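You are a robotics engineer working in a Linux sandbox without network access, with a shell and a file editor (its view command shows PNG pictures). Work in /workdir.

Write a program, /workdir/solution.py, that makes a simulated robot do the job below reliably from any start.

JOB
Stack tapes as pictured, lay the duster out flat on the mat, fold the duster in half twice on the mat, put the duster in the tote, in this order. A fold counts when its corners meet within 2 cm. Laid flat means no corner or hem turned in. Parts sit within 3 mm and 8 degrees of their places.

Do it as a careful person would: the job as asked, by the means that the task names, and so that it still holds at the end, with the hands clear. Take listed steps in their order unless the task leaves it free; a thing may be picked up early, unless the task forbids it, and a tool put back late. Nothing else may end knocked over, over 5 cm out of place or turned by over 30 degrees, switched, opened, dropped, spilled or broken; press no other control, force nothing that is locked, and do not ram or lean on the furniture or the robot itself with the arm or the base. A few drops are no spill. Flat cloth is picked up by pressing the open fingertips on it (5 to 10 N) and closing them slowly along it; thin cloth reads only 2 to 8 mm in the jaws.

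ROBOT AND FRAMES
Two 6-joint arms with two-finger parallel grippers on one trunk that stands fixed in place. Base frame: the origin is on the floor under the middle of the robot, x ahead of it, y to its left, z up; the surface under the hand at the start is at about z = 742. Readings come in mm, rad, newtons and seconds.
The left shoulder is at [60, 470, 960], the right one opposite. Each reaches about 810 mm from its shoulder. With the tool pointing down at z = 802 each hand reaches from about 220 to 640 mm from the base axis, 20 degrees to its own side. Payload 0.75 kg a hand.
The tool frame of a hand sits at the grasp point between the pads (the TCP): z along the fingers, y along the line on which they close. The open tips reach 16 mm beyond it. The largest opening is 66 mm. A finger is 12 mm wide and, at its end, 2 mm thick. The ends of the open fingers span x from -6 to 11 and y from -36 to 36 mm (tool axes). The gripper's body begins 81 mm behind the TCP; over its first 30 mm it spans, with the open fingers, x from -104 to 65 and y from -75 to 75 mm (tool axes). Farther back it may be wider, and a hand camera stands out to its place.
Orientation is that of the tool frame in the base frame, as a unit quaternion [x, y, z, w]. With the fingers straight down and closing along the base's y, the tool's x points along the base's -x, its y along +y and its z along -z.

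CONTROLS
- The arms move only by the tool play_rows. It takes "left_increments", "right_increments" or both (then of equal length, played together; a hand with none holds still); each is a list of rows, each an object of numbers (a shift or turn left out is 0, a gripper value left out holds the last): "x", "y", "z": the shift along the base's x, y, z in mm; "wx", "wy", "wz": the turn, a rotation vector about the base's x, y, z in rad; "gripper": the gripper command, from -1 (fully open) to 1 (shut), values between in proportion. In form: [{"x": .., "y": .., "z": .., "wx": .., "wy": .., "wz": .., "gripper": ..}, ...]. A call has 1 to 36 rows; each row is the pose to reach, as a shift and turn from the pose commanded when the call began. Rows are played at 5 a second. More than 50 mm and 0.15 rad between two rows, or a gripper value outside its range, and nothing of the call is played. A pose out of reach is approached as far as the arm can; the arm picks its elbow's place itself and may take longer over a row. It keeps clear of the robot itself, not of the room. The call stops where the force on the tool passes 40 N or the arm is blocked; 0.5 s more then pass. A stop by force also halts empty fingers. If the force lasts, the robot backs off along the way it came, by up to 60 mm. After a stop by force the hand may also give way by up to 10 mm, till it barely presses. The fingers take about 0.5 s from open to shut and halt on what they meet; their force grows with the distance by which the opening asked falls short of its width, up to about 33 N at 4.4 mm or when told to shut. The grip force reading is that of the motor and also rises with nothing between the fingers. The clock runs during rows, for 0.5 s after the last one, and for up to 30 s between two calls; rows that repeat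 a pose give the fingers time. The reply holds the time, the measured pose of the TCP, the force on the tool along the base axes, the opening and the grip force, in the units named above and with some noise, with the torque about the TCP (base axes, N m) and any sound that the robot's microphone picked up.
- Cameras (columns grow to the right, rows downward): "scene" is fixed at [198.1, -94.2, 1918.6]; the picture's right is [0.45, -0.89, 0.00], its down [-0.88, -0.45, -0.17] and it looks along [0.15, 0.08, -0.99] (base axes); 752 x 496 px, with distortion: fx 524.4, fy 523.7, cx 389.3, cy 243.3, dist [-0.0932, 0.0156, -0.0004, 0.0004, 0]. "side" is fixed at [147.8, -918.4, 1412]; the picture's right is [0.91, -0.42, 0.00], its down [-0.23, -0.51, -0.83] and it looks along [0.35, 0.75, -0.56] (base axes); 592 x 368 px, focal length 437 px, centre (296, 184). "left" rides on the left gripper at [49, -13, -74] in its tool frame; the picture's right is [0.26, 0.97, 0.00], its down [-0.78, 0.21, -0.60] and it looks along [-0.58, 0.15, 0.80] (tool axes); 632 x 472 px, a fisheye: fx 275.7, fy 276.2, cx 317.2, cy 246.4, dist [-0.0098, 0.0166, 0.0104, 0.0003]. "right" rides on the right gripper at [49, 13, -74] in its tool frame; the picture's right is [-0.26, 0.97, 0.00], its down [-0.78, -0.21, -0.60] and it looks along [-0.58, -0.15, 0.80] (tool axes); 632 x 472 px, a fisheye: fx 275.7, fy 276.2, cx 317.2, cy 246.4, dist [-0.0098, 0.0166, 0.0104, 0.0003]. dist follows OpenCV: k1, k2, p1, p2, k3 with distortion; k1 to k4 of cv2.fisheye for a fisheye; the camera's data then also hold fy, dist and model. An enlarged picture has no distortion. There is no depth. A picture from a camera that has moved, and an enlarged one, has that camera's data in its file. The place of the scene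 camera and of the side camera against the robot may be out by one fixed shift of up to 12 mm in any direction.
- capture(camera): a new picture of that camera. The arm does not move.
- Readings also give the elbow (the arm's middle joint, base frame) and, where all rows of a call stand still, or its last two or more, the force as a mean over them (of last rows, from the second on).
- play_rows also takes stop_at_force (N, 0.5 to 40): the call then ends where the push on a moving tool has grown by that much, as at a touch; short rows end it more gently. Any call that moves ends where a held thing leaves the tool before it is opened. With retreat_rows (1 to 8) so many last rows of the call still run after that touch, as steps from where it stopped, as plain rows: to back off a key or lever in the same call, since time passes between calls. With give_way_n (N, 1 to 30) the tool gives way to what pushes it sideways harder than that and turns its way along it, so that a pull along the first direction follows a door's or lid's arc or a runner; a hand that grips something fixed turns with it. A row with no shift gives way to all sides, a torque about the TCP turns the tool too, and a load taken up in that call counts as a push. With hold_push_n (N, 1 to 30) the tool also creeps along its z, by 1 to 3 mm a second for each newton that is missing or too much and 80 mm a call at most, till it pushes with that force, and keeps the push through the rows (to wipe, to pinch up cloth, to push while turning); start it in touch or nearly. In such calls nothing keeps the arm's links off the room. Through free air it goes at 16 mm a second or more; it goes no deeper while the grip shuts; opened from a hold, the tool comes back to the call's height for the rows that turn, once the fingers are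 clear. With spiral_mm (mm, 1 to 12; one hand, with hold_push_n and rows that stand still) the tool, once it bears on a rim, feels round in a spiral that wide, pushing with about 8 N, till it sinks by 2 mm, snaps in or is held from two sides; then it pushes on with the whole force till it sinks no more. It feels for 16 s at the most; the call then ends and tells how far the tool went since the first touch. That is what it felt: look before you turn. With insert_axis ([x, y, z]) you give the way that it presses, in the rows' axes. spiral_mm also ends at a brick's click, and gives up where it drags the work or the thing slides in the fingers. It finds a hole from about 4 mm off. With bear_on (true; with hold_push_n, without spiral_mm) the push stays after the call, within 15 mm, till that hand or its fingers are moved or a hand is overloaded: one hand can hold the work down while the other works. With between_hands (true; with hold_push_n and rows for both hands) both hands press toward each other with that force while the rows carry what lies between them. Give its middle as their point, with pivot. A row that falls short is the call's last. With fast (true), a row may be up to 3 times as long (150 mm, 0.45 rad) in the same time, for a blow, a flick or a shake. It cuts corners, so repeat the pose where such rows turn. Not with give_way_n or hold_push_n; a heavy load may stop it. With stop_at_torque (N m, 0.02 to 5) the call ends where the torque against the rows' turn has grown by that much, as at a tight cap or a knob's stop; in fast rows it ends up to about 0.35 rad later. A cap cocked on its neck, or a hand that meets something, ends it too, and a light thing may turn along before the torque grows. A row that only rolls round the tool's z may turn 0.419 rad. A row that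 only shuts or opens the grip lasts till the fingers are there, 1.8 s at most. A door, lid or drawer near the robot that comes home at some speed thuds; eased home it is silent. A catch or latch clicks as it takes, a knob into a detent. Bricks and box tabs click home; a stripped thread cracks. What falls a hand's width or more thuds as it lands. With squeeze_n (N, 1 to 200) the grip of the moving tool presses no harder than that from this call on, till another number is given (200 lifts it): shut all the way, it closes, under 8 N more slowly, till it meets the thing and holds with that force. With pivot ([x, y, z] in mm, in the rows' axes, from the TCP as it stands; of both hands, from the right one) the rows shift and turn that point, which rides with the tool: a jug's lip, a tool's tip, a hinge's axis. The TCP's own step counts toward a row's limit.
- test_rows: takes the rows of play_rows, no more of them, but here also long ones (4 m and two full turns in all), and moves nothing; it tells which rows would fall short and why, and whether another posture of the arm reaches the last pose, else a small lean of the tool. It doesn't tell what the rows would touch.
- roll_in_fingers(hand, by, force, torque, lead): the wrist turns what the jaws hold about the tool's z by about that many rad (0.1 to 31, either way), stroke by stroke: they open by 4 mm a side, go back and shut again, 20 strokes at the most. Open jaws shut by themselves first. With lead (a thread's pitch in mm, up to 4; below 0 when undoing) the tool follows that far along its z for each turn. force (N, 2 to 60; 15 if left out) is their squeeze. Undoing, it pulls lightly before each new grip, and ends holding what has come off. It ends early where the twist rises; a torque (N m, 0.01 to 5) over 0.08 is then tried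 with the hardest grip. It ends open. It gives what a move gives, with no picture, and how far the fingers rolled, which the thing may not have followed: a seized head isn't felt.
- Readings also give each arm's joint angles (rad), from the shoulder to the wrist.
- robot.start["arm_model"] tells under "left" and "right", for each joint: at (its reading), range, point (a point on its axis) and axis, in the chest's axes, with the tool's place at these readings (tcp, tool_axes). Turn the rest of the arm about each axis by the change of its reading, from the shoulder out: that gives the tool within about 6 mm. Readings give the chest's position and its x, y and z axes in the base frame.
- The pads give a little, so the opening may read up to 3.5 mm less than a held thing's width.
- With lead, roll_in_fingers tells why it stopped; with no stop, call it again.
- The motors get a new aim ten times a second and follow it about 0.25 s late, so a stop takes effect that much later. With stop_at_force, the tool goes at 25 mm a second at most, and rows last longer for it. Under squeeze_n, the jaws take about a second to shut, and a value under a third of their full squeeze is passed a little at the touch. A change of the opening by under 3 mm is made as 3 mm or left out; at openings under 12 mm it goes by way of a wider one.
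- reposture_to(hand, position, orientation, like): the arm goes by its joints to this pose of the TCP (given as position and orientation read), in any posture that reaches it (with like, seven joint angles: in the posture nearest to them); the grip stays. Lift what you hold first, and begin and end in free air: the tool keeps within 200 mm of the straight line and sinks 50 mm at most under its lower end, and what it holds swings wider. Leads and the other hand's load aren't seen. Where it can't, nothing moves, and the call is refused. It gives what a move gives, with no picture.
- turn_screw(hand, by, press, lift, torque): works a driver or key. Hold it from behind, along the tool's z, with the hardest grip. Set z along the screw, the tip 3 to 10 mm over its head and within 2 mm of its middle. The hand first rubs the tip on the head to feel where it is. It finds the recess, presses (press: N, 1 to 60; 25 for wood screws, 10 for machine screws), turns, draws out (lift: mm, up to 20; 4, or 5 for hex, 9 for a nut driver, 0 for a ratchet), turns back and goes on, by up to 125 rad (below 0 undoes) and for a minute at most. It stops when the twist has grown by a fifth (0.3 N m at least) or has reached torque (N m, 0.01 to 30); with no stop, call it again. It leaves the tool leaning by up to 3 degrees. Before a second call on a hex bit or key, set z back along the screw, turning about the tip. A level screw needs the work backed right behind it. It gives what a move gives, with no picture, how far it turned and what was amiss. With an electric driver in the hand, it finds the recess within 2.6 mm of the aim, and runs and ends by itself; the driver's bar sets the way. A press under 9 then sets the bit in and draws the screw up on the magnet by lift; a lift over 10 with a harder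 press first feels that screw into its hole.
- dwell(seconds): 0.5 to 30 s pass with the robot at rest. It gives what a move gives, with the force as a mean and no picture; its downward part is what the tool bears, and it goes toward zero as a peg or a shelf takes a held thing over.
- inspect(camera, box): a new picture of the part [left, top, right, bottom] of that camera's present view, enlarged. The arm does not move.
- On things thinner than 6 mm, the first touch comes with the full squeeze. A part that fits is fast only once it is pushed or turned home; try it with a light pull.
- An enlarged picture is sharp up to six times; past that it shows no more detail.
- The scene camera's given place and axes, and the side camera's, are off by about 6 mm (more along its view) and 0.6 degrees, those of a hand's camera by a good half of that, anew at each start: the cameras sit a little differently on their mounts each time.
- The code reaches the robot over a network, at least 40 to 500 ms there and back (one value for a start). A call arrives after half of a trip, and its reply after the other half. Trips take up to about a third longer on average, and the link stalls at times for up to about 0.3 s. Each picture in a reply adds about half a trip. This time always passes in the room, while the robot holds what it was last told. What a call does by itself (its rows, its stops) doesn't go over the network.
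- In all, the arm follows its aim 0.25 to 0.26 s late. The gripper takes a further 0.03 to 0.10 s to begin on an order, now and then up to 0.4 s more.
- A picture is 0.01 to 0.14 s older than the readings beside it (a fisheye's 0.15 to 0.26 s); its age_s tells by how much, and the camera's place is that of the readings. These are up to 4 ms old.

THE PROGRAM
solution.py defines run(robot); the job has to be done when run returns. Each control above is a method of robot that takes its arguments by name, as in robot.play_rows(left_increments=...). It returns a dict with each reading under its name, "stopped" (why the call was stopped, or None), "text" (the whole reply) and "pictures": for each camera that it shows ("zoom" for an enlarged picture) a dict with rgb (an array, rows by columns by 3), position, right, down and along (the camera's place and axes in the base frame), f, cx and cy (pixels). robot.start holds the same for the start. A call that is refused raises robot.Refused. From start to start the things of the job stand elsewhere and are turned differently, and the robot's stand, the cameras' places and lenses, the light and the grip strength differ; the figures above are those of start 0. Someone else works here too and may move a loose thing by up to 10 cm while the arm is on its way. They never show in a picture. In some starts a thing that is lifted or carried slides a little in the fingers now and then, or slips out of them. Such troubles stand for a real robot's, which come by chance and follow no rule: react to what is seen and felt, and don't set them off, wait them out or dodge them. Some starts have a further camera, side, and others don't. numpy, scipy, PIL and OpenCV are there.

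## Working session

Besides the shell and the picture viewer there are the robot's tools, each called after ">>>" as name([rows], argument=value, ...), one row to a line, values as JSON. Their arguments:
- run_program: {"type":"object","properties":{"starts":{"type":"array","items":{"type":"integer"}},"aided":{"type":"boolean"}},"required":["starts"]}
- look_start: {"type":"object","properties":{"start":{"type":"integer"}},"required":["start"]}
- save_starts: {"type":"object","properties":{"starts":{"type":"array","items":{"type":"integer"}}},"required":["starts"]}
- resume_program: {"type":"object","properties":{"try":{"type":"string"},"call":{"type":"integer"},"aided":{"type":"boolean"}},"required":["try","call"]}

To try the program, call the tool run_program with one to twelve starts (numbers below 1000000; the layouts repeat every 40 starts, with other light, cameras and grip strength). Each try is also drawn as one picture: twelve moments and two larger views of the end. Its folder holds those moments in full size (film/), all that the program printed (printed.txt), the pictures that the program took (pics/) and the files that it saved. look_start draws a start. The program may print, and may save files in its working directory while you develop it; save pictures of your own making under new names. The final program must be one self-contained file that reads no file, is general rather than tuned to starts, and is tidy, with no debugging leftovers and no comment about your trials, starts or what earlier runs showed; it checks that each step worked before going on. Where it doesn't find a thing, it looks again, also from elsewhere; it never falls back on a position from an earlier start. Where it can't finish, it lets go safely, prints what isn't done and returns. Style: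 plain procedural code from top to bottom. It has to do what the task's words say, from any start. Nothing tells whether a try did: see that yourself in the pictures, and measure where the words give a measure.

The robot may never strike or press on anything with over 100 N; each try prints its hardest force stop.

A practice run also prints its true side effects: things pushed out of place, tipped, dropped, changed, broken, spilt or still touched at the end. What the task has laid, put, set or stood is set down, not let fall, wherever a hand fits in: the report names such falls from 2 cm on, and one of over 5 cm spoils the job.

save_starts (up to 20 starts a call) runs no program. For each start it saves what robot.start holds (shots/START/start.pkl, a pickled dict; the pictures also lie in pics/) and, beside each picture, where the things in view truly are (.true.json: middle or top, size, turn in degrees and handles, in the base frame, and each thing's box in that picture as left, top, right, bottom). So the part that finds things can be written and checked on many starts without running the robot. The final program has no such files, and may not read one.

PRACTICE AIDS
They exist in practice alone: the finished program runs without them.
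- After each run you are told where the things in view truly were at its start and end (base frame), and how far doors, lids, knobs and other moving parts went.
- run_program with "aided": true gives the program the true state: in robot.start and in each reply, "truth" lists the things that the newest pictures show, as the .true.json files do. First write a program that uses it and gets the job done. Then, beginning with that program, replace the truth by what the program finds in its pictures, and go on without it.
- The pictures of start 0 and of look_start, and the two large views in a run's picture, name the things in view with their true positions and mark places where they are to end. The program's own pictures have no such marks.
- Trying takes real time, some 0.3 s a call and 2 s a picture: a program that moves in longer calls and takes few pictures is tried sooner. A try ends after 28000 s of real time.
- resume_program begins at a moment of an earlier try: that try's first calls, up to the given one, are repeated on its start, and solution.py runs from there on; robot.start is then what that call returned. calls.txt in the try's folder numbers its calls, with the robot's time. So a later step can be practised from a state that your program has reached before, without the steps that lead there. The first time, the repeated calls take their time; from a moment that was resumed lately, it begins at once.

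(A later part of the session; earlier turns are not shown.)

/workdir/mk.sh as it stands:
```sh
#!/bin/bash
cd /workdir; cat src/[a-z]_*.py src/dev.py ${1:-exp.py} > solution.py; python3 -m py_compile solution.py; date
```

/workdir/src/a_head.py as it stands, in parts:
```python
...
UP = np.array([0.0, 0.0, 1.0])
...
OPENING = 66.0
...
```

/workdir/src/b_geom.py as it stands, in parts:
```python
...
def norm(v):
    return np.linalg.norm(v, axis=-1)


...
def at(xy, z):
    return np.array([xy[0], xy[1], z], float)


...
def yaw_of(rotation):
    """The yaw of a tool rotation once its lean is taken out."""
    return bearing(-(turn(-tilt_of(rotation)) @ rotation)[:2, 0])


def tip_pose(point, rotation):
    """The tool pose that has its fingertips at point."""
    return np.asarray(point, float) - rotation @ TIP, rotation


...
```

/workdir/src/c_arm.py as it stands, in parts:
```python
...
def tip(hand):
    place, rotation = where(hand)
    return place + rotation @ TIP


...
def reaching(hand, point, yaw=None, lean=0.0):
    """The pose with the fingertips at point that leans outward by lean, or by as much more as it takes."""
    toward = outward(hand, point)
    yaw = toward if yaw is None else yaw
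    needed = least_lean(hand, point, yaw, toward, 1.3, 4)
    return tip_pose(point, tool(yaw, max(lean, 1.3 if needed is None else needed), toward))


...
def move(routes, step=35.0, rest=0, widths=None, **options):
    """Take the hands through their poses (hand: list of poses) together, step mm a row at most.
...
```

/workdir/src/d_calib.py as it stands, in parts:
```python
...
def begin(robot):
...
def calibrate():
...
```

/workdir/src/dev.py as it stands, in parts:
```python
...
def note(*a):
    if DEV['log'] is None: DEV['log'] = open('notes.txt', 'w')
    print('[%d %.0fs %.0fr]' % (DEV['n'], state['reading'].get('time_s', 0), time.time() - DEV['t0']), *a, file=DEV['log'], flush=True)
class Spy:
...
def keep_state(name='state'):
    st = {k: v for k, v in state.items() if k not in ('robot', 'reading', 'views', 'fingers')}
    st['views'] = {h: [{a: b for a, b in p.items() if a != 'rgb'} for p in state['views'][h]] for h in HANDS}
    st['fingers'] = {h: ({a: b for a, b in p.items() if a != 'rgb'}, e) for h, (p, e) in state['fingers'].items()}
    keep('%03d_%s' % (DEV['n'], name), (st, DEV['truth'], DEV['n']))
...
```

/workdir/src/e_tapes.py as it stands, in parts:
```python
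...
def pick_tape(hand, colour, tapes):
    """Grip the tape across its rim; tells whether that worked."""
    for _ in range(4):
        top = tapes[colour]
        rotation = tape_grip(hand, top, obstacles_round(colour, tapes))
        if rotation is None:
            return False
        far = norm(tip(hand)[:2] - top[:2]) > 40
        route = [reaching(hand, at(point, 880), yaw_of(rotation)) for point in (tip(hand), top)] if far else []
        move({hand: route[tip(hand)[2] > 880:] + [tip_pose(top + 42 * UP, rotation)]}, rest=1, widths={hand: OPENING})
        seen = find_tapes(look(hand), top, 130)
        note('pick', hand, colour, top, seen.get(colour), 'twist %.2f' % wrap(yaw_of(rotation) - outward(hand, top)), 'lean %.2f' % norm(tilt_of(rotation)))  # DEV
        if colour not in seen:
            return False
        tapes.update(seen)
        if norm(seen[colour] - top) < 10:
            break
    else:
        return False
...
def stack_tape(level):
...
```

>>> run_program(starts=[0,1,3,4,5,6,7,10,17], aided=true)

```text
start 0: the program crashed; ended at 47 s after 33 calls; force stops 0; side effects: none; picture: runs/008_start0/film.png
truly, at the start (base frame, mm): black tape roll middle [372.0, 129.0, 749.0], turned 34.0 degrees; red tape roll middle [277.0, 145.0, 749.0], turned 92.0 degrees; green tape roll middle [330.0, 399.0, 749.0], turned 91.0 degrees; yellow tape roll middle [356.0, 279.0, 749.0], turned -162.0 degrees; duster middle [538.0, 201.0, 758.0], its own corners [[592.0, 240.0, 741.0], [631.0, 174.0, 754.0], [463.0, 193.0, 741.0], [465.0, 296.0, 741.0]], 26% lying open; mat top [418.0, -118.0, 742.0], turned -90.0 degrees; tote top [463.0, -453.0, 744.0], turned -90.0 degrees
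truly, at the end (base frame, mm): black tape roll middle [372.0, 129.0, 749.0], turned 34.0 degrees; red tape roll middle [277.0, 145.0, 749.0], turned 92.0 degrees; green tape roll middle [330.0, 399.0, 749.0], turned 91.0 degrees; yellow tape roll middle [356.0, 279.0, 749.0], turned -162.0 degrees; duster middle [538.0, 201.0, 758.0], its own corners [[592.0, 240.0, 741.0], [631.0, 174.0, 754.0], [463.0, 193.0, 741.0], [465.0, 296.0, 741.0]], 26% lying open; mat top [418.0, -118.0, 742.0], turned -90.0 degrees; tote top [463.0, -453.0, 744.0], turned -90.0 degrees; tote middle [418.0, -453.0, 782.0], turned -90.0 degrees; wire hank middle [295.0, -931.0, 753.0], turned 90.0 degrees
Traceback (most recent call last):
  File "solution.py", line 1138, in run
    stack_tape(level); keep_state()
    ~~~~~~~~~~^^^^^^^
  File "solution.py", line 935, in stack_tape
    passed = pick_tape("left", colour, tapes) and hand_over_tape()
             ~~~~~~~~~^^^^^^^^^^^^^^^^^^^^^^^
  File "solution.py", line 827, in pick_tape
    move({hand: route[tip(hand)[2] > 880:] + [tip_pose(top + 42 * UP, rotation)]}, rest=1, widths={hand: OPENING})
                ~~~~~^^^^^^^^^^^^^^^^^^^^^
TypeError: slice indices must be integers or None or have an __index__ method

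start 1: the program crashed; ended at 50 s after 33 calls; force stops 0; side effects: none; picture: runs/008_start1/film.png
truly, at the start (base frame, mm): black tape roll middle [525.0, 412.0, 749.0], turned 58.0 degrees; red tape roll middle [343.0, 210.0, 749.0], turned 155.0 degrees; green tape roll middle [319.0, 369.0, 749.0], turned -18.0 degrees; yellow tape roll middle [419.0, 346.0, 749.0], turned -157.0 degrees; duster middle [616.0, 268.0, 756.0], its own corners [[679.0, 279.0, 741.0], [691.0, 197.0, 753.0], [553.0, 296.0, 741.0], [586.0, 368.0, 741.0]], 26% lying open; mat top [468.0, -68.0, 742.0], turned -90.0 degrees; tote top [513.0, -403.0, 744.0], turned -90.0 degrees; tote middle [468.0, -403.0, 782.0], turned -90.0 degrees
truly, at the end (base frame, mm): black tape roll middle [525.0, 412.0, 749.0], turned 58.0 degrees; red tape roll middle [343.0, 210.0, 749.0], turned 155.0 degrees; green tape roll middle [319.0, 369.0, 749.0], turned -18.0 degrees; yellow tape roll middle [419.0, 346.0, 749.0], turned -157.0 degrees; duster middle [616.0, 268.0, 756.0], its own corners [[679.0, 279.0, 741.0], [691.0, 197.0, 753.0], [553.0, 296.0, 741.0], [586.0, 368.0, 741.0]], 26% lying open; mat top [468.0, -68.0, 742.0], turned -90.0 degrees; tote top [513.0, -403.0, 744.0], turned -90.0 degrees; tote middle [468.0, -403.0, 782.0], turned -90.0 degrees; wire hank middle [345.0, -881.0, 753.0], turned 90.0 degrees; wire hank middle [433.0, -924.0, 753.0], turned 90.0 degrees
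Traceback (most recent call last):
  File "solution.py", line 1138, in run
    stack_tape(level); keep_state()
    ~~~~~~~~~~^^^^^^^
  File "solution.py", line 935, in stack_tape
    passed = pick_tape("left", colour, tapes) and hand_over_tape()
             ~~~~~~~~~^^^^^^^^^^^^^^^^^^^^^^^
  File "solution.py", line 827, in pick_tape
    move({hand: route[tip(hand)[2] > 880:] + [tip_pose(top + 42 * UP, rotation)]}, rest=1, widths={hand: OPENING})
                ~~~~~^^^^^^^^^^^^^^^^^^^^^
TypeError: slice indices must be integers or None or have an __index__ method

start 3: the program crashed; ended at 51 s after 33 calls; force stops 0; side effects: none; picture: runs/008_start3/film.png
truly, at the start (base frame, mm): black tape roll middle [424.0, 278.0, 749.0], turned 124.0 degrees; red tape roll middle [339.0, 471.0, 749.0], turned -166.0 degrees; green tape roll middle [475.0, 504.0, 749.0], turned 110.0 degrees; yellow tape roll middle [316.0, 306.0, 749.0], turned 169.0 degrees; duster middle [578.0, 340.0, 758.0], its own corners [[629.0, 381.0, 741.0], [667.0, 300.0, 755.0], [513.0, 340.0, 741.0], [504.0, 439.0, 741.0]], 25% lying open; mat top [468.0, 32.0, 742.0], turned -90.0 degrees; tote top [513.0, -303.0, 744.0], turned -90.0 degrees; tote middle [468.0, -303.0, 782.0], turned -90.0 degrees
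truly, at the end (base frame, mm): black tape roll middle [424.0, 278.0, 749.0], turned 124.0 degrees; red tape roll middle [339.0, 471.0, 749.0], turned -166.0 degrees; green tape roll middle [475.0, 504.0, 749.0], turned 110.0 degrees; yellow tape roll middle [316.0, 306.0, 749.0], turned 169.0 degrees; duster middle [578.0, 340.0, 758.0], its own corners [[629.0, 381.0, 741.0], [667.0, 300.0, 755.0], [513.0, 340.0, 741.0], [504.0, 439.0, 741.0]], 25% lying open; mat top [468.0, 32.0, 742.0], turned -90.0 degrees; tote top [513.0, -303.0, 744.0], turned -90.0 degrees; wire hank middle [345.0, -781.0, 753.0], turned 90.0 degrees; wire hank middle [433.0, -824.0, 753.0], turned 90.0 degrees; wire hank middle [331.0, -868.0, 753.0], turned 90.0 degrees; tote middle [468.0, -303.0, 782.0], turned -90.0 degrees; wire hank middle [438.0, -923.0, 753.0], turned 90.0 degrees
Traceback (most recent call last):
  File "solution.py", line 1138, in run
    stack_tape(level); keep_state()
    ~~~~~~~~~~^^^^^^^
  File "solution.py", line 935, in stack_tape
    passed = pick_tape("left", colour, tapes) and hand_over_tape()
             ~~~~~~~~~^^^^^^^^^^^^^^^^^^^^^^^
  File "solution.py", line 827, in pick_tape
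    move({hand: route[tip(hand)[2] > 880:] + [tip_pose(top + 42 * UP, rotation)]}, rest=1, widths={hand: OPENING})
                ~~~~~^^^^^^^^^^^^^^^^^^^^^
TypeError: slice indices must be integers or None or have an __index__ method

start 4: the program crashed; ended at 64 s after 33 calls; force stops 0; side effects: none; picture: runs/008_start4/film.png
truly, at the start (base frame, mm): black tape roll middle [325.0, 465.0, 749.0], turned 93.0 degrees; red tape roll middle [407.0, 250.0, 749.0], turned -122.0 degrees; green tape roll middle [400.0, 371.0, 749.0], turned 99.0 degrees; yellow tape roll middle [307.0, 199.0, 751.0], turned -35.0 degrees; duster middle [594.0, 307.0, 758.0], its own corners [[643.0, 342.0, 741.0], [678.0, 278.0, 762.0], [496.0, 234.0, 741.0], [503.0, 389.0, 741.0]], 26% lying open; mat top [468.0, -18.0, 742.0], turned -90.0 degrees; tote top [513.0, -353.0, 744.0], turned -90.0 degrees; tote middle [468.0, -353.0, 782.0], turned -90.0 degrees
truly, at the end (base frame, mm): black tape roll middle [325.0, 465.0, 749.0], turned 93.0 degrees; red tape roll middle [407.0, 250.0, 749.0], turned -122.0 degrees; green tape roll middle [400.0, 371.0, 749.0], turned 99.0 degrees; yellow tape roll middle [307.0, 199.0, 751.0], turned -35.0 degrees; duster middle [594.0, 307.0, 758.0], its own corners [[643.0, 342.0, 741.0], [678.0, 278.0, 762.0], [496.0, 234.0, 741.0], [503.0, 389.0, 741.0]], 26% lying open; mat top [468.0, -18.0, 742.0], turned -90.0 degrees; tote top [513.0, -353.0, 744.0], turned -90.0 degrees; wire hank middle [345.0, -831.0, 753.0], turned 90.0 degrees; tote middle [468.0, -353.0, 782.0], turned -90.0 degrees; wire hank middle [433.0, -874.0, 753.0], turned 90.0 degrees; wire hank middle [332.0, -918.0, 753.0],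 turned 90.0 degrees
Traceback (most recent call last):
  File "solution.py", line 1138, in run
    stack_tape(level); keep_state()
    ~~~~~~~~~~^^^^^^^
  File "solution.py", line 935, in stack_tape
    passed = pick_tape("left", colour, tapes) and hand_over_tape()
             ~~~~~~~~~^^^^^^^^^^^^^^^^^^^^^^^
  File "solution.py", line 827, in pick_tape
    move({hand: route[tip(hand)[2] > 880:] + [tip_pose(top + 42 * UP, rotation)]}, rest=1, widths={hand: OPENING})
                ~~~~~^^^^^^^^^^^^^^^^^^^^^
TypeError: slice indices must be integers or None or have an __index__ method

start 5: the program crashed; ended at 49 s after 33 calls; force stops 0; side effects: none; picture: runs/008_start5/film.png
truly, at the start (base frame, mm): black tape roll middle [407.0, 257.0, 749.0], turned 99.0 degrees; red tape roll middle [361.0, 141.0, 751.0], turned -82.0 degrees; green tape roll middle [315.0, 262.0, 749.0], turned -79.0 degrees; yellow tape roll middle [422.0, 347.0, 749.0], turned 127.0 degrees; duster middle [575.0, 336.0, 757.0], its own corners [[634.0, 350.0, 741.0], [635.0, 268.0, 762.0], [492.0, 344.0, 742.0], [531.0, 434.0, 741.0]], 26% lying open; mat top [468.0, -68.0, 742.0], turned -90.0 degrees; tote top [513.0, -403.0, 744.0], turned -90.0 degrees
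truly, at the end (base frame, mm): black tape roll middle [407.0, 257.0, 749.0], turned 99.0 degrees; red tape roll middle [361.0, 141.0, 751.0], turned -82.0 degrees; green tape roll middle [315.0, 262.0, 749.0], turned -79.0 degrees; yellow tape roll middle [422.0, 347.0, 749.0], turned 127.0 degrees; duster middle [575.0, 336.0, 757.0], its own corners [[634.0, 350.0, 741.0], [635.0, 268.0, 762.0], [492.0, 344.0, 742.0], [531.0, 434.0, 741.0]], 26% lying open; mat top [468.0, -68.0, 742.0], turned -90.0 degrees; tote top [513.0, -403.0, 744.0], turned -90.0 degrees; tote middle [468.0, -403.0, 782.0], turned -90.0 degrees; wire hank middle [345.0, -881.0, 753.0], turned 90.0 degrees
Traceback (most recent call last):
  File "solution.py", line 1138, in run
    stack_tape(level); keep_state()
    ~~~~~~~~~~^^^^^^^
  File "solution.py", line 935, in stack_tape
    passed = pick_tape("left", colour, tapes) and hand_over_tape()
             ~~~~~~~~~^^^^^^^^^^^^^^^^^^^^^^^
  File "solution.py", line 827, in pick_tape
    move({hand: route[tip(hand)[2] > 880:] + [tip_pose(top + 42 * UP, rotation)]}, rest=1, widths={hand: OPENING})
                ~~~~~^^^^^^^^^^^^^^^^^^^^^
TypeError: slice indices must be integers or None or have an __index__ method

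start 6: the program crashed; ended at 54 s after 33 calls; force stops 0; side effects: none; picture: runs/008_start6/film.png
truly, at the start (base frame, mm): black tape roll middle [409.0, 356.0, 749.0], turned 82.0 degrees; red tape roll middle [339.0, 245.0, 751.0], turned 151.0 degrees; green tape roll middle [347.0, 522.0, 749.0], turned -6.0 degrees; yellow tape roll middle [300.0, 395.0, 749.0], turned 81.0 degrees; duster middle [617.0, 348.0, 757.0], its own corners [[662.0, 391.0, 741.0], [704.0, 312.0, 755.0], [519.0, 322.0, 741.0], [591.0, 463.0, 741.0]], 26% lying open; mat top [468.0, 32.0, 742.0], turned -90.0 degrees; tote top [513.0, -303.0, 744.0], turned -90.0 degrees; tote middle [468.0, -303.0, 782.0], turned -90.0 degrees
truly, at the end (base frame, mm): black tape roll middle [409.0, 356.0, 749.0], turned 82.0 degrees; red tape roll middle [339.0, 245.0, 751.0], turned 151.0 degrees; green tape roll middle [347.0, 522.0, 749.0], turned -6.0 degrees; yellow tape roll middle [300.0, 395.0, 749.0], turned 81.0 degrees; duster middle [617.0, 348.0, 757.0], its own corners [[662.0, 391.0, 741.0], [704.0, 312.0, 755.0], [519.0, 322.0, 741.0], [591.0, 463.0, 741.0]], 26% lying open; mat top [468.0, 32.0, 742.0], turned -90.0 degrees; tote top [513.0, -303.0, 744.0], turned -90.0 degrees; wire hank middle [345.0, -781.0, 753.0], turned 90.0 degrees; wire hank middle [331.0, -868.0, 753.0], turned 90.0 degrees; tote middle [468.0, -303.0, 782.0], turned -90.0 degrees; wire hank middle [438.0, -923.0, 753.0], turned 90.0 degrees
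Traceback (most recent call last):
  File "solution.py", line 1138, in run
    stack_tape(level); keep_state()
    ~~~~~~~~~~^^^^^^^
  File "solution.py", line 935, in stack_tape
    passed = pick_tape("left", colour, tapes) and hand_over_tape()
             ~~~~~~~~~^^^^^^^^^^^^^^^^^^^^^^^
  File "solution.py", line 827, in pick_tape
    move({hand: route[tip(hand)[2] > 880:] + [tip_pose(top + 42 * UP, rotation)]}, rest=1, widths={hand: OPENING})
                ~~~~~^^^^^^^^^^^^^^^^^^^^^
TypeError: slice indices must be integers or None or have an __index__ method

start 7: the program crashed; ended at 50 s after 33 calls; force stops 0; side effects: none; picture: runs/008_start7/film.png
truly, at the start (base frame, mm): black tape roll middle [424.0, 220.0, 749.0], turned -175.0 degrees; red tape roll middle [304.0, 242.0, 749.0], turned -93.0 degrees; green tape roll middle [349.0, 482.0, 749.0], turned -36.0 degrees; yellow tape roll middle [389.0, 306.0, 749.0], turned 105.0 degrees; duster middle [586.0, 324.0, 757.0], its own corners [[641.0, 347.0, 741.0], [661.0, 268.0, 751.0], [502.0, 335.0, 741.0], [563.0, 446.0, 741.0]], 27% lying open; mat top [468.0, -18.0, 742.0], turned -90.0 degrees; tote top [513.0, -353.0, 744.0], turned -90.0 degrees; tote middle [468.0, -353.0, 782.0], turned -90.0 degrees
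truly, at the end (base frame, mm): black tape roll middle [424.0, 220.0, 749.0], turned -175.0 degrees; red tape roll middle [304.0, 242.0, 749.0], turned -93.0 degrees; green tape roll middle [349.0, 482.0, 749.0], turned -36.0 degrees; yellow tape roll middle [389.0, 306.0, 749.0], turned 105.0 degrees; duster middle [586.0, 324.0, 757.0], its own corners [[641.0, 347.0, 741.0], [661.0, 268.0, 751.0], [502.0, 335.0, 741.0], [563.0, 446.0, 741.0]], 27% lying open; mat top [468.0, -18.0, 742.0], turned -90.0 degrees; tote top [513.0, -353.0, 744.0], turned -90.0 degrees; wire hank middle [345.0, -831.0, 753.0], turned 90.0 degrees; tote middle [468.0, -353.0, 782.0], turned -90.0 degrees; wire hank middle [433.0, -874.0, 753.0], turned 90.0 degrees; wire hank middle [331.0, -918.0, 753.0], turned 90.0 degrees
Traceback (most recent call last):
  File "solution.py", line 1138, in run
    stack_tape(level); keep_state()
    ~~~~~~~~~~^^^^^^^
  File "solution.py", line 935, in stack_tape
    passed = pick_tape("left", colour, tapes) and hand_over_tape()
             ~~~~~~~~~^^^^^^^^^^^^^^^^^^^^^^^
  File "solution.py", line 827, in pick_tape
    move({hand: route[tip(hand)[2] > 880:] + [tip_pose(top + 42 * UP, rotation)]}, rest=1, widths={hand: OPENING})
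                ~~~~~^^^^^^^^^^^^^^^^^^^^^
TypeError: slice indices must be integers or None or have an __index__ method

start 10: the program crashed; ended at 56 s after 33 calls; force stops 0; side effects: none; picture: runs/008_start10/film.png
truly, at the start (base frame, mm): black tape roll middle [398.0, 278.0, 749.0], turned 87.0 degrees; red tape roll middle [309.0, 293.0, 749.0], turned -79.0 degrees; green tape roll middle [431.0, 434.0, 749.0], turned -51.0 degrees; yellow tape roll middle [304.0, 426.0, 749.0], turned 30.0 degrees; duster middle [642.0, 344.0, 761.0], its own corners [[677.0, 403.0, 741.0], [728.0, 325.0, 747.0], [552.0, 318.0, 741.0], [603.0, 365.0, 741.0]], 20% lying open; mat top [468.0, -18.0, 742.0], turned -90.0 degrees; tote top [513.0, -353.0, 744.0], turned -90.0 degrees; tote middle [468.0, -353.0, 782.0], turned -90.0 degrees
truly, at the end (base frame, mm): black tape roll middle [398.0, 278.0, 749.0], turned 87.0 degrees; red tape roll middle [309.0, 293.0, 749.0], turned -79.0 degrees; green tape roll middle [431.0, 434.0, 749.0], turned -51.0 degrees; yellow tape roll middle [304.0, 426.0, 749.0], turned 30.0 degrees; duster middle [642.0, 344.0, 761.0], its own corners [[677.0, 403.0, 741.0], [728.0, 325.0, 747.0], [552.0, 318.0, 741.0], [603.0, 365.0, 741.0]], 20% lying open; mat top [468.0, -18.0, 742.0], turned -90.0 degrees; tote top [513.0, -353.0, 744.0], turned -90.0 degrees; wire hank middle [345.0, -831.0, 753.0], turned 90.0 degrees; tote middle [468.0, -353.0, 782.0], turned -90.0 degrees; wire hank middle [433.0, -874.0, 753.0], turned 90.0 degrees; wire hank middle [331.0, -918.0, 753.0], turned 90.0 degrees
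Traceback (most recent call last):
  File "solution.py", line 1138, in run
    stack_tape(level); keep_state()
    ~~~~~~~~~~^^^^^^^
  File "solution.py", line 935, in stack_tape
    passed = pick_tape("left", colour, tapes) and hand_over_tape()
             ~~~~~~~~~^^^^^^^^^^^^^^^^^^^^^^^
  File "solution.py", line 827, in pick_tape
    move({hand: route[tip(hand)[2] > 880:] + [tip_pose(top + 42 * UP, rotation)]}, rest=1, widths={hand: OPENING})
                ~~~~~^^^^^^^^^^^^^^^^^^^^^
TypeError: slice indices must be integers or None or have an __index__ method

start 17: the program crashed; ended at 49 s after 33 calls; force stops 0; side effects: none; picture: runs/008_start17/film.png
truly, at the start (base frame, mm): black tape roll middle [471.0, 353.0, 749.0], turned 94.0 degrees; red tape roll middle [318.0, 240.0, 751.0], turned -121.0 degrees; green tape roll middle [433.0, 460.0, 749.0], turned 2.0 degrees; yellow tape roll middle [361.0, 374.0, 749.0], turned 111.0 degrees; duster middle [675.0, 379.0, 758.0], its own corners [[727.0, 413.0, 741.0], [758.0, 337.0, 754.0], [592.0, 381.0, 741.0], [600.0, 481.0, 741.0]], 25% lying open; mat top [518.0, 82.0, 742.0], turned -90.0 degrees; tote top [563.0, -253.0, 744.0], turned -90.0 degrees; tote middle [518.0, -253.0, 782.0], turned -90.0 degrees
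truly, at the end (base frame, mm): black tape roll middle [471.0, 353.0, 749.0], turned 94.0 degrees; red tape roll middle [318.0, 240.0, 751.0], turned -121.0 degrees; green tape roll middle [433.0, 460.0, 749.0], turned 2.0 degrees; yellow tape roll middle [361.0, 374.0, 749.0], turned 111.0 degrees; duster middle [675.0, 379.0, 758.0], its own corners [[727.0, 413.0, 741.0], [758.0, 337.0, 754.0], [592.0, 381.0, 741.0], [600.0, 481.0, 741.0]], 25% lying open; mat top [518.0, 82.0, 742.0], turned -90.0 degrees; tote top [563.0, -253.0, 744.0], turned -90.0 degrees; wire hank middle [395.0, -731.0, 753.0], turned 90.0 degrees; wire hank middle [382.0, -818.0, 753.0], turned 90.0 degrees; wire hank middle [483.0, -774.0, 753.0], turned 90.0 degrees; wire hank middle [488.0, -873.0, 753.0], turned 90.0 degrees; wire hank middle [386.0, -910.0, 753.0], turned 90.0 degrees
Traceback (most recent call last):
  File "solution.py", line 1138, in run
    stack_tape(level); keep_state()
    ~~~~~~~~~~^^^^^^^
  File "solution.py", line 935, in stack_tape
    passed = pick_tape("left", colour, tapes) and hand_over_tape()
             ~~~~~~~~~^^^^^^^^^^^^^^^^^^^^^^^
  File "solution.py", line 827, in pick_tape
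    move({hand: route[tip(hand)[2] > 880:] + [tip_pose(top + 42 * UP, rotation)]}, rest=1, widths={hand: OPENING})
                ~~~~~^^^^^^^^^^^^^^^^^^^^^
TypeError: slice indices must be integers or None or have an __index__ method
```

```bash
cd /workdir && python3 - <<'E'
p='/workdir/src/e_tapes.py'; s=open(p).read()
s=s.replace('''        far = norm(tip(hand)[:2] - top[:2]) > 40
        route = [reaching(hand, at(point, 880), yaw_of(rotation)) for point in (tip(hand), top)] if far else []
        move({hand: route[tip(hand)[2] > 880:] + [tip_pose(top + 42 * UP, rotation)]}, rest=1, widths={hand: OPENING})
''','''        route = [reaching(hand, at(top, 860), yaw_of(rotation))] if tip(hand)[2] > 860 else []
        move({hand: route + [tip_pose(top + 42 * UP, rotation)]}, rest=1, widths={hand: OPENING})
''')
open(p,'w').write(s)
E
cat >> src/dev.py <<'E'
def guarded(f):
    def g(robot):
        try: f(Spy(robot))
        except Exception as e:
            note(traceback.format_exc()); print('EXC', repr(e), traceback.extract_tb(e.__traceback__)[-1][1:3])
    return g
E
cat > exp.py <<'E'
@guarded
def run(robot):
    begin(robot); calibrate()
    for level in range(4):
        stack_tape(level); keep_state()
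E
./mk.sh
```

```text
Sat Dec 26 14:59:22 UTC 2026
```

>>> run_program(starts=[4,6], aided=true)

```text
start 4: the program ran to its end; ended at 326 s after 175 calls; force stops 0; side effects: none; picture: runs/009_start4/film.png
truly, at the start (base frame, mm): black tape roll middle [325.0, 465.0, 749.0], turned 93.0 degrees; red tape roll middle [407.0, 250.0, 749.0], turned -122.0 degrees; green tape roll middle [400.0, 371.0, 749.0], turned 99.0 degrees; yellow tape roll middle [307.0, 199.0, 751.0], turned -35.0 degrees; duster middle [594.0, 307.0, 758.0], its own corners [[643.0, 342.0, 741.0], [678.0, 278.0, 762.0], [496.0, 234.0, 741.0], [503.0, 389.0, 741.0]], 26% lying open; mat top [468.0, -18.0, 742.0], turned -90.0 degrees; tote top [513.0, -353.0, 744.0], turned -90.0 degrees; tote middle [468.0, -353.0, 782.0], turned -90.0 degrees
truly, at the end (base frame, mm): black tape roll middle [352.0, -353.0, 753.0], turned 1.0 degrees; red tape roll middle [353.0, -353.0, 772.0], turned 176.0 degrees; green tape roll middle [353.0, -352.0, 791.0], turned 13.0 degrees; yellow tape roll middle [352.0, -354.0, 810.0], turned -84.0 degrees; duster middle [594.0, 307.0, 758.0], its own corners [[643.0, 342.0, 741.0], [678.0, 278.0, 762.0], [496.0, 234.0, 741.0], [503.0, 389.0, 741.0]], 26% lying open; mat top [468.0, -18.0, 742.0], turned -90.0 degrees; tote top [513.0, -353.0, 744.0], turned -90.0 degrees; wire hank middle [345.0, -831.0, 753.0], turned 90.0 degrees; tote middle [468.0, -353.0, 782.0], turned -90.0 degrees; wire hank middle [433.0, -874.0, 753.0], turned 90.0 degrees; wire hank middle [332.0, -918.0, 753.0], turned 90.0 degrees

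start 6: the program ran to its end; ended at 280 s after 179 calls; force stops 0; side effects: none; picture: runs/009_start6/film.png
truly, at the start (base frame, mm): black tape roll middle [409.0, 356.0, 749.0], turned 82.0 degrees; red tape roll middle [339.0, 245.0, 751.0], turned 151.0 degrees; green tape roll middle [347.0, 522.0, 749.0], turned -6.0 degrees; yellow tape roll middle [300.0, 395.0, 749.0], turned 81.0 degrees; duster middle [617.0, 348.0, 757.0], its own corners [[662.0, 391.0, 741.0], [704.0, 312.0, 755.0], [519.0, 322.0, 741.0], [591.0, 463.0, 741.0]], 26% lying open; mat top [468.0, 32.0, 742.0], turned -90.0 degrees; tote top [513.0, -303.0, 744.0], turned -90.0 degrees; tote middle [468.0, -303.0, 782.0], turned -90.0 degrees
truly, at the end (base frame, mm): black tape roll middle [351.0, -303.0, 753.0], turned 15.0 degrees; red tape roll middle [352.0, -304.0, 772.0], turned 108.0 degrees; green tape roll middle [353.0, -302.0, 791.0], turned -105.0 degrees; yellow tape roll middle [351.0, -303.0, 810.0], turned 14.0 degrees; duster middle [617.0, 348.0, 757.0], its own corners [[662.0, 391.0, 741.0], [704.0, 312.0, 755.0], [519.0, 322.0, 741.0], [591.0, 463.0, 741.0]], 26% lying open; mat top [468.0, 32.0, 742.0], turned -90.0 degrees; tote top [513.0, -303.0, 744.0], turned -90.0 degrees; wire hank middle [345.0, -781.0, 753.0], turned 90.0 degrees; wire hank middle [331.0, -868.0, 753.0], turned 90.0 degrees; tote middle [468.0, -303.0, 782.0], turned -90.0 degrees; wire hank middle [438.0, -923.0, 753.0], turned 90.0 degrees; wire hank middle [336.0, -960.0, 753.0], turned 90.0 degrees
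```

```bash
cd /workdir; cut -c1-190 runs/009_start6/notes.txt | head -34; grep -h "stopped\|said\|over peg\|on peg" runs/009_start4/notes.txt | cut -c1-150
```

```text
[35 56s 50r] pick left black [414.8 370.1 760. ] [415.2 369.7 760. ] twist 0.00 lean 0.04
[37 59s 51r] round tape [416.7 369.3 745. ] left tip [415.4 368.9 746.1] lag [-1.2 -0.3  1.1] [-0.2  0.1  0.1] F [0.3, -0.7, 3.3] w 66.0 gf 0.1
[40 65s 56r] held left 2 [8.4 1.3 4.2] 6.2 [0.6, 0.6]
[41 65s 58r] said: left hand out of reach, approached as far as the arm can: row 3 (row 3: joint 2 at its end (1 is at the shoulder); short by 5.0 mm and 0.035 rad)
[41 67s 58r] lowered 1.6 left tip [347.1 -23.9 750.5] lag [0. 0. 0.] [0. 0. 0.] F [-7.6, 12.4, 1.4] w 55.2 gf 29.6
[43 68s 59r] said: left hand out of reach, approached as far as the arm can: row 4 (row 4: joint 2 at its end (1 is at the shoulder); short by 21.0 mm and 0.0 rad)
[46 78s 65r] pick right black [347.6 -29.8 761. ] [347.2 -20.6 760. ] twist 0.00 lean 0.00
[50 84s 69r] round tape [348.1 -19.3 745. ] right tip [347.  -18.6 749.2] lag [-1.1  0.7  4.3] [ 0.4 -0.2  0.1] F [0.6, -0.3, 2.9] w 66.0 gf 0.0
[53 89s 76r] held right 3 [5.2 0.  3.7] 0.3 [0.89, 0.89, 0.89]
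[53 89s 76r] peg [ 366.4 -289.8] [ 365.1 -286. ]
[57 94s 82r] over peg [-0.9  0.1  5.9]
[58 96s 84r] on peg [  0.6   0.8 -10.2]
[58 96s 84r]  right tip [ 367.1 -288.9  820.5] lag [0.7 0.9 1.8] [-0.   0.1  0.3] F [1.0, 0.8, 2.6] w 54.9 gf 31.4
[59 100s 88r] lowered 0.1 right tip [ 366.6 -289.2  750.8] lag [0.2 0.6 1.6] [ 0.  -0.1 -0.1] F [1.7, 0.5, 6.3] w 54.9 gf 31.9
[70 110s 103r] pick left red [346.  258.9 760. ] [346.4 258.5 760. ] twist 0.00 lean 0.04
[73 115s 106r] round tape [347.6 257.6 745. ] left tip [349.5 256.8 746.1] lag [ 1.9 -0.7  1.1] [-0.1 -0.2  0.5] F [-1.3, 0.7, 1.7] w 66.0 gf 0.1
[75 116s 111r] stopped: stopped in row 10 (left hand): the held thing left the tool; the commanded pose is now the measured one
[84 130s 124r] pick left red [354.  109.3 760. ] [355.2 108.9 760. ] twist 0.00 lean 0.04
[86 134s 126r] round tape [356.2 107.8 745. ] left tip [354.7 110.5 744.7] lag [-1.4  2.6 -0.3] [ 0.5  0.2 -0.1] F [-4.6, 6.5, 6.2] w 66.0 gf 0.0
[89 138s 132r] held left 1 [ 3.   1.3 -0.1] -0.8 [0.57]
[90 140s 135r] lowered 1.5 left tip [343.4 -27.1 746.3] lag [-2.2  1.6  2.9] [ 0.5  0.  -0. ] F [-2.3, 4.3, 2.0] w 54.9 gf 33.3
[95 152s 147r] pick right red [347.6 -29.8 761. ] [344.8 -27.  760. ] twist 0.00 lean 0.00
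[98 156s 150r] round tape [345.7 -25.7 745. ] right tip [346.7 -23.2 747. ] lag [1.  2.4 2.1] [ 0.7 -0.2 -0.1] F [0.0, 0.6, 2.6] w 66.0 gf 0.1
[101 161s 158r] held right 3 [ 8.1 -0.   1.2] -1.0 [0.84, 0.84, 0.84]
[101 161s 158r] peg [ 366.4 -289.7] [ 365.5 -287.2]
[104 165s 162r] over peg [ 0.4 -0.2  7. ]
[105 167s 164r] on peg [  0.8  -0.6 -12.1]
[105 167s 164r]  right tip [ 370.2 -288.6  816.2] lag [ 0.9 -0.6 -0. ] [-0.1 -0.3 -0.1] F [0.8, -0.4, 2.9] w 55.2 gf 33.0
[106 170s 168r] lowered -0.3 right tip [ 370. -288.  767.] lag [ 0.7 -0.   1.3] [-0.1 -0.6 -0. ] F [0.5, -1.0, 12.5] w 55.2 gf 32.6
[117 180s 182r] pick left green [350.  535.7 760. ] [350.4 535.3 760. ] twist 0.00 lean 0.04
[120 184s 184r] round tape [351.9 535.6 745. ] left tip [351.4 535.6 746.2] lag [-0.4 -0.1  1.2] [-0.   0.4 -0.4] F [-3.8, -1.1, 4.0] w 66.0 gf 0.1
[123 191s 192r] held left 2 [5.9 0.7 0.2] -1.6 [0.61, 0.61]
[124 194s 195r] lowered 2.2 left tip [351.3 -25.1 747.5] lag [3.6 6.2 3.7] [ 0.3  0.2 -0.4] F [-2.6, 5.1, 5.7] w 55.2 gf 32.9
[129 205s 204r] pick right green [347.6 -29.8 761. ] [352. -23. 760.] twist 0.00 lean 0.00
[66 128s 119r] over peg [ 1.   0.  10.7]
[67 130s 121r] on peg [-0.  -0.7 -7.9]
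[88 163s 162r] said: left hand out of reach, approached as far as the arm can: row 6 (row 6: the arm is stretched; short by 7.0 mm and 0.0 rad)
[100 191s 186r] over peg [ 0.1 -1.1  8. ]
[101 193s 188r] on peg [  0.5   0.2 -10.6]
[132 251s 246r] over peg [ 0.5 -0.6 10.5]
[133 253s 248r] on peg [ 0.8  0.8 -9.1]
[168 315s 303r] over peg [-0.3  0.1  6.3]
[169 317s 305r] on peg [ -0.8   0.1 -11.2]
```

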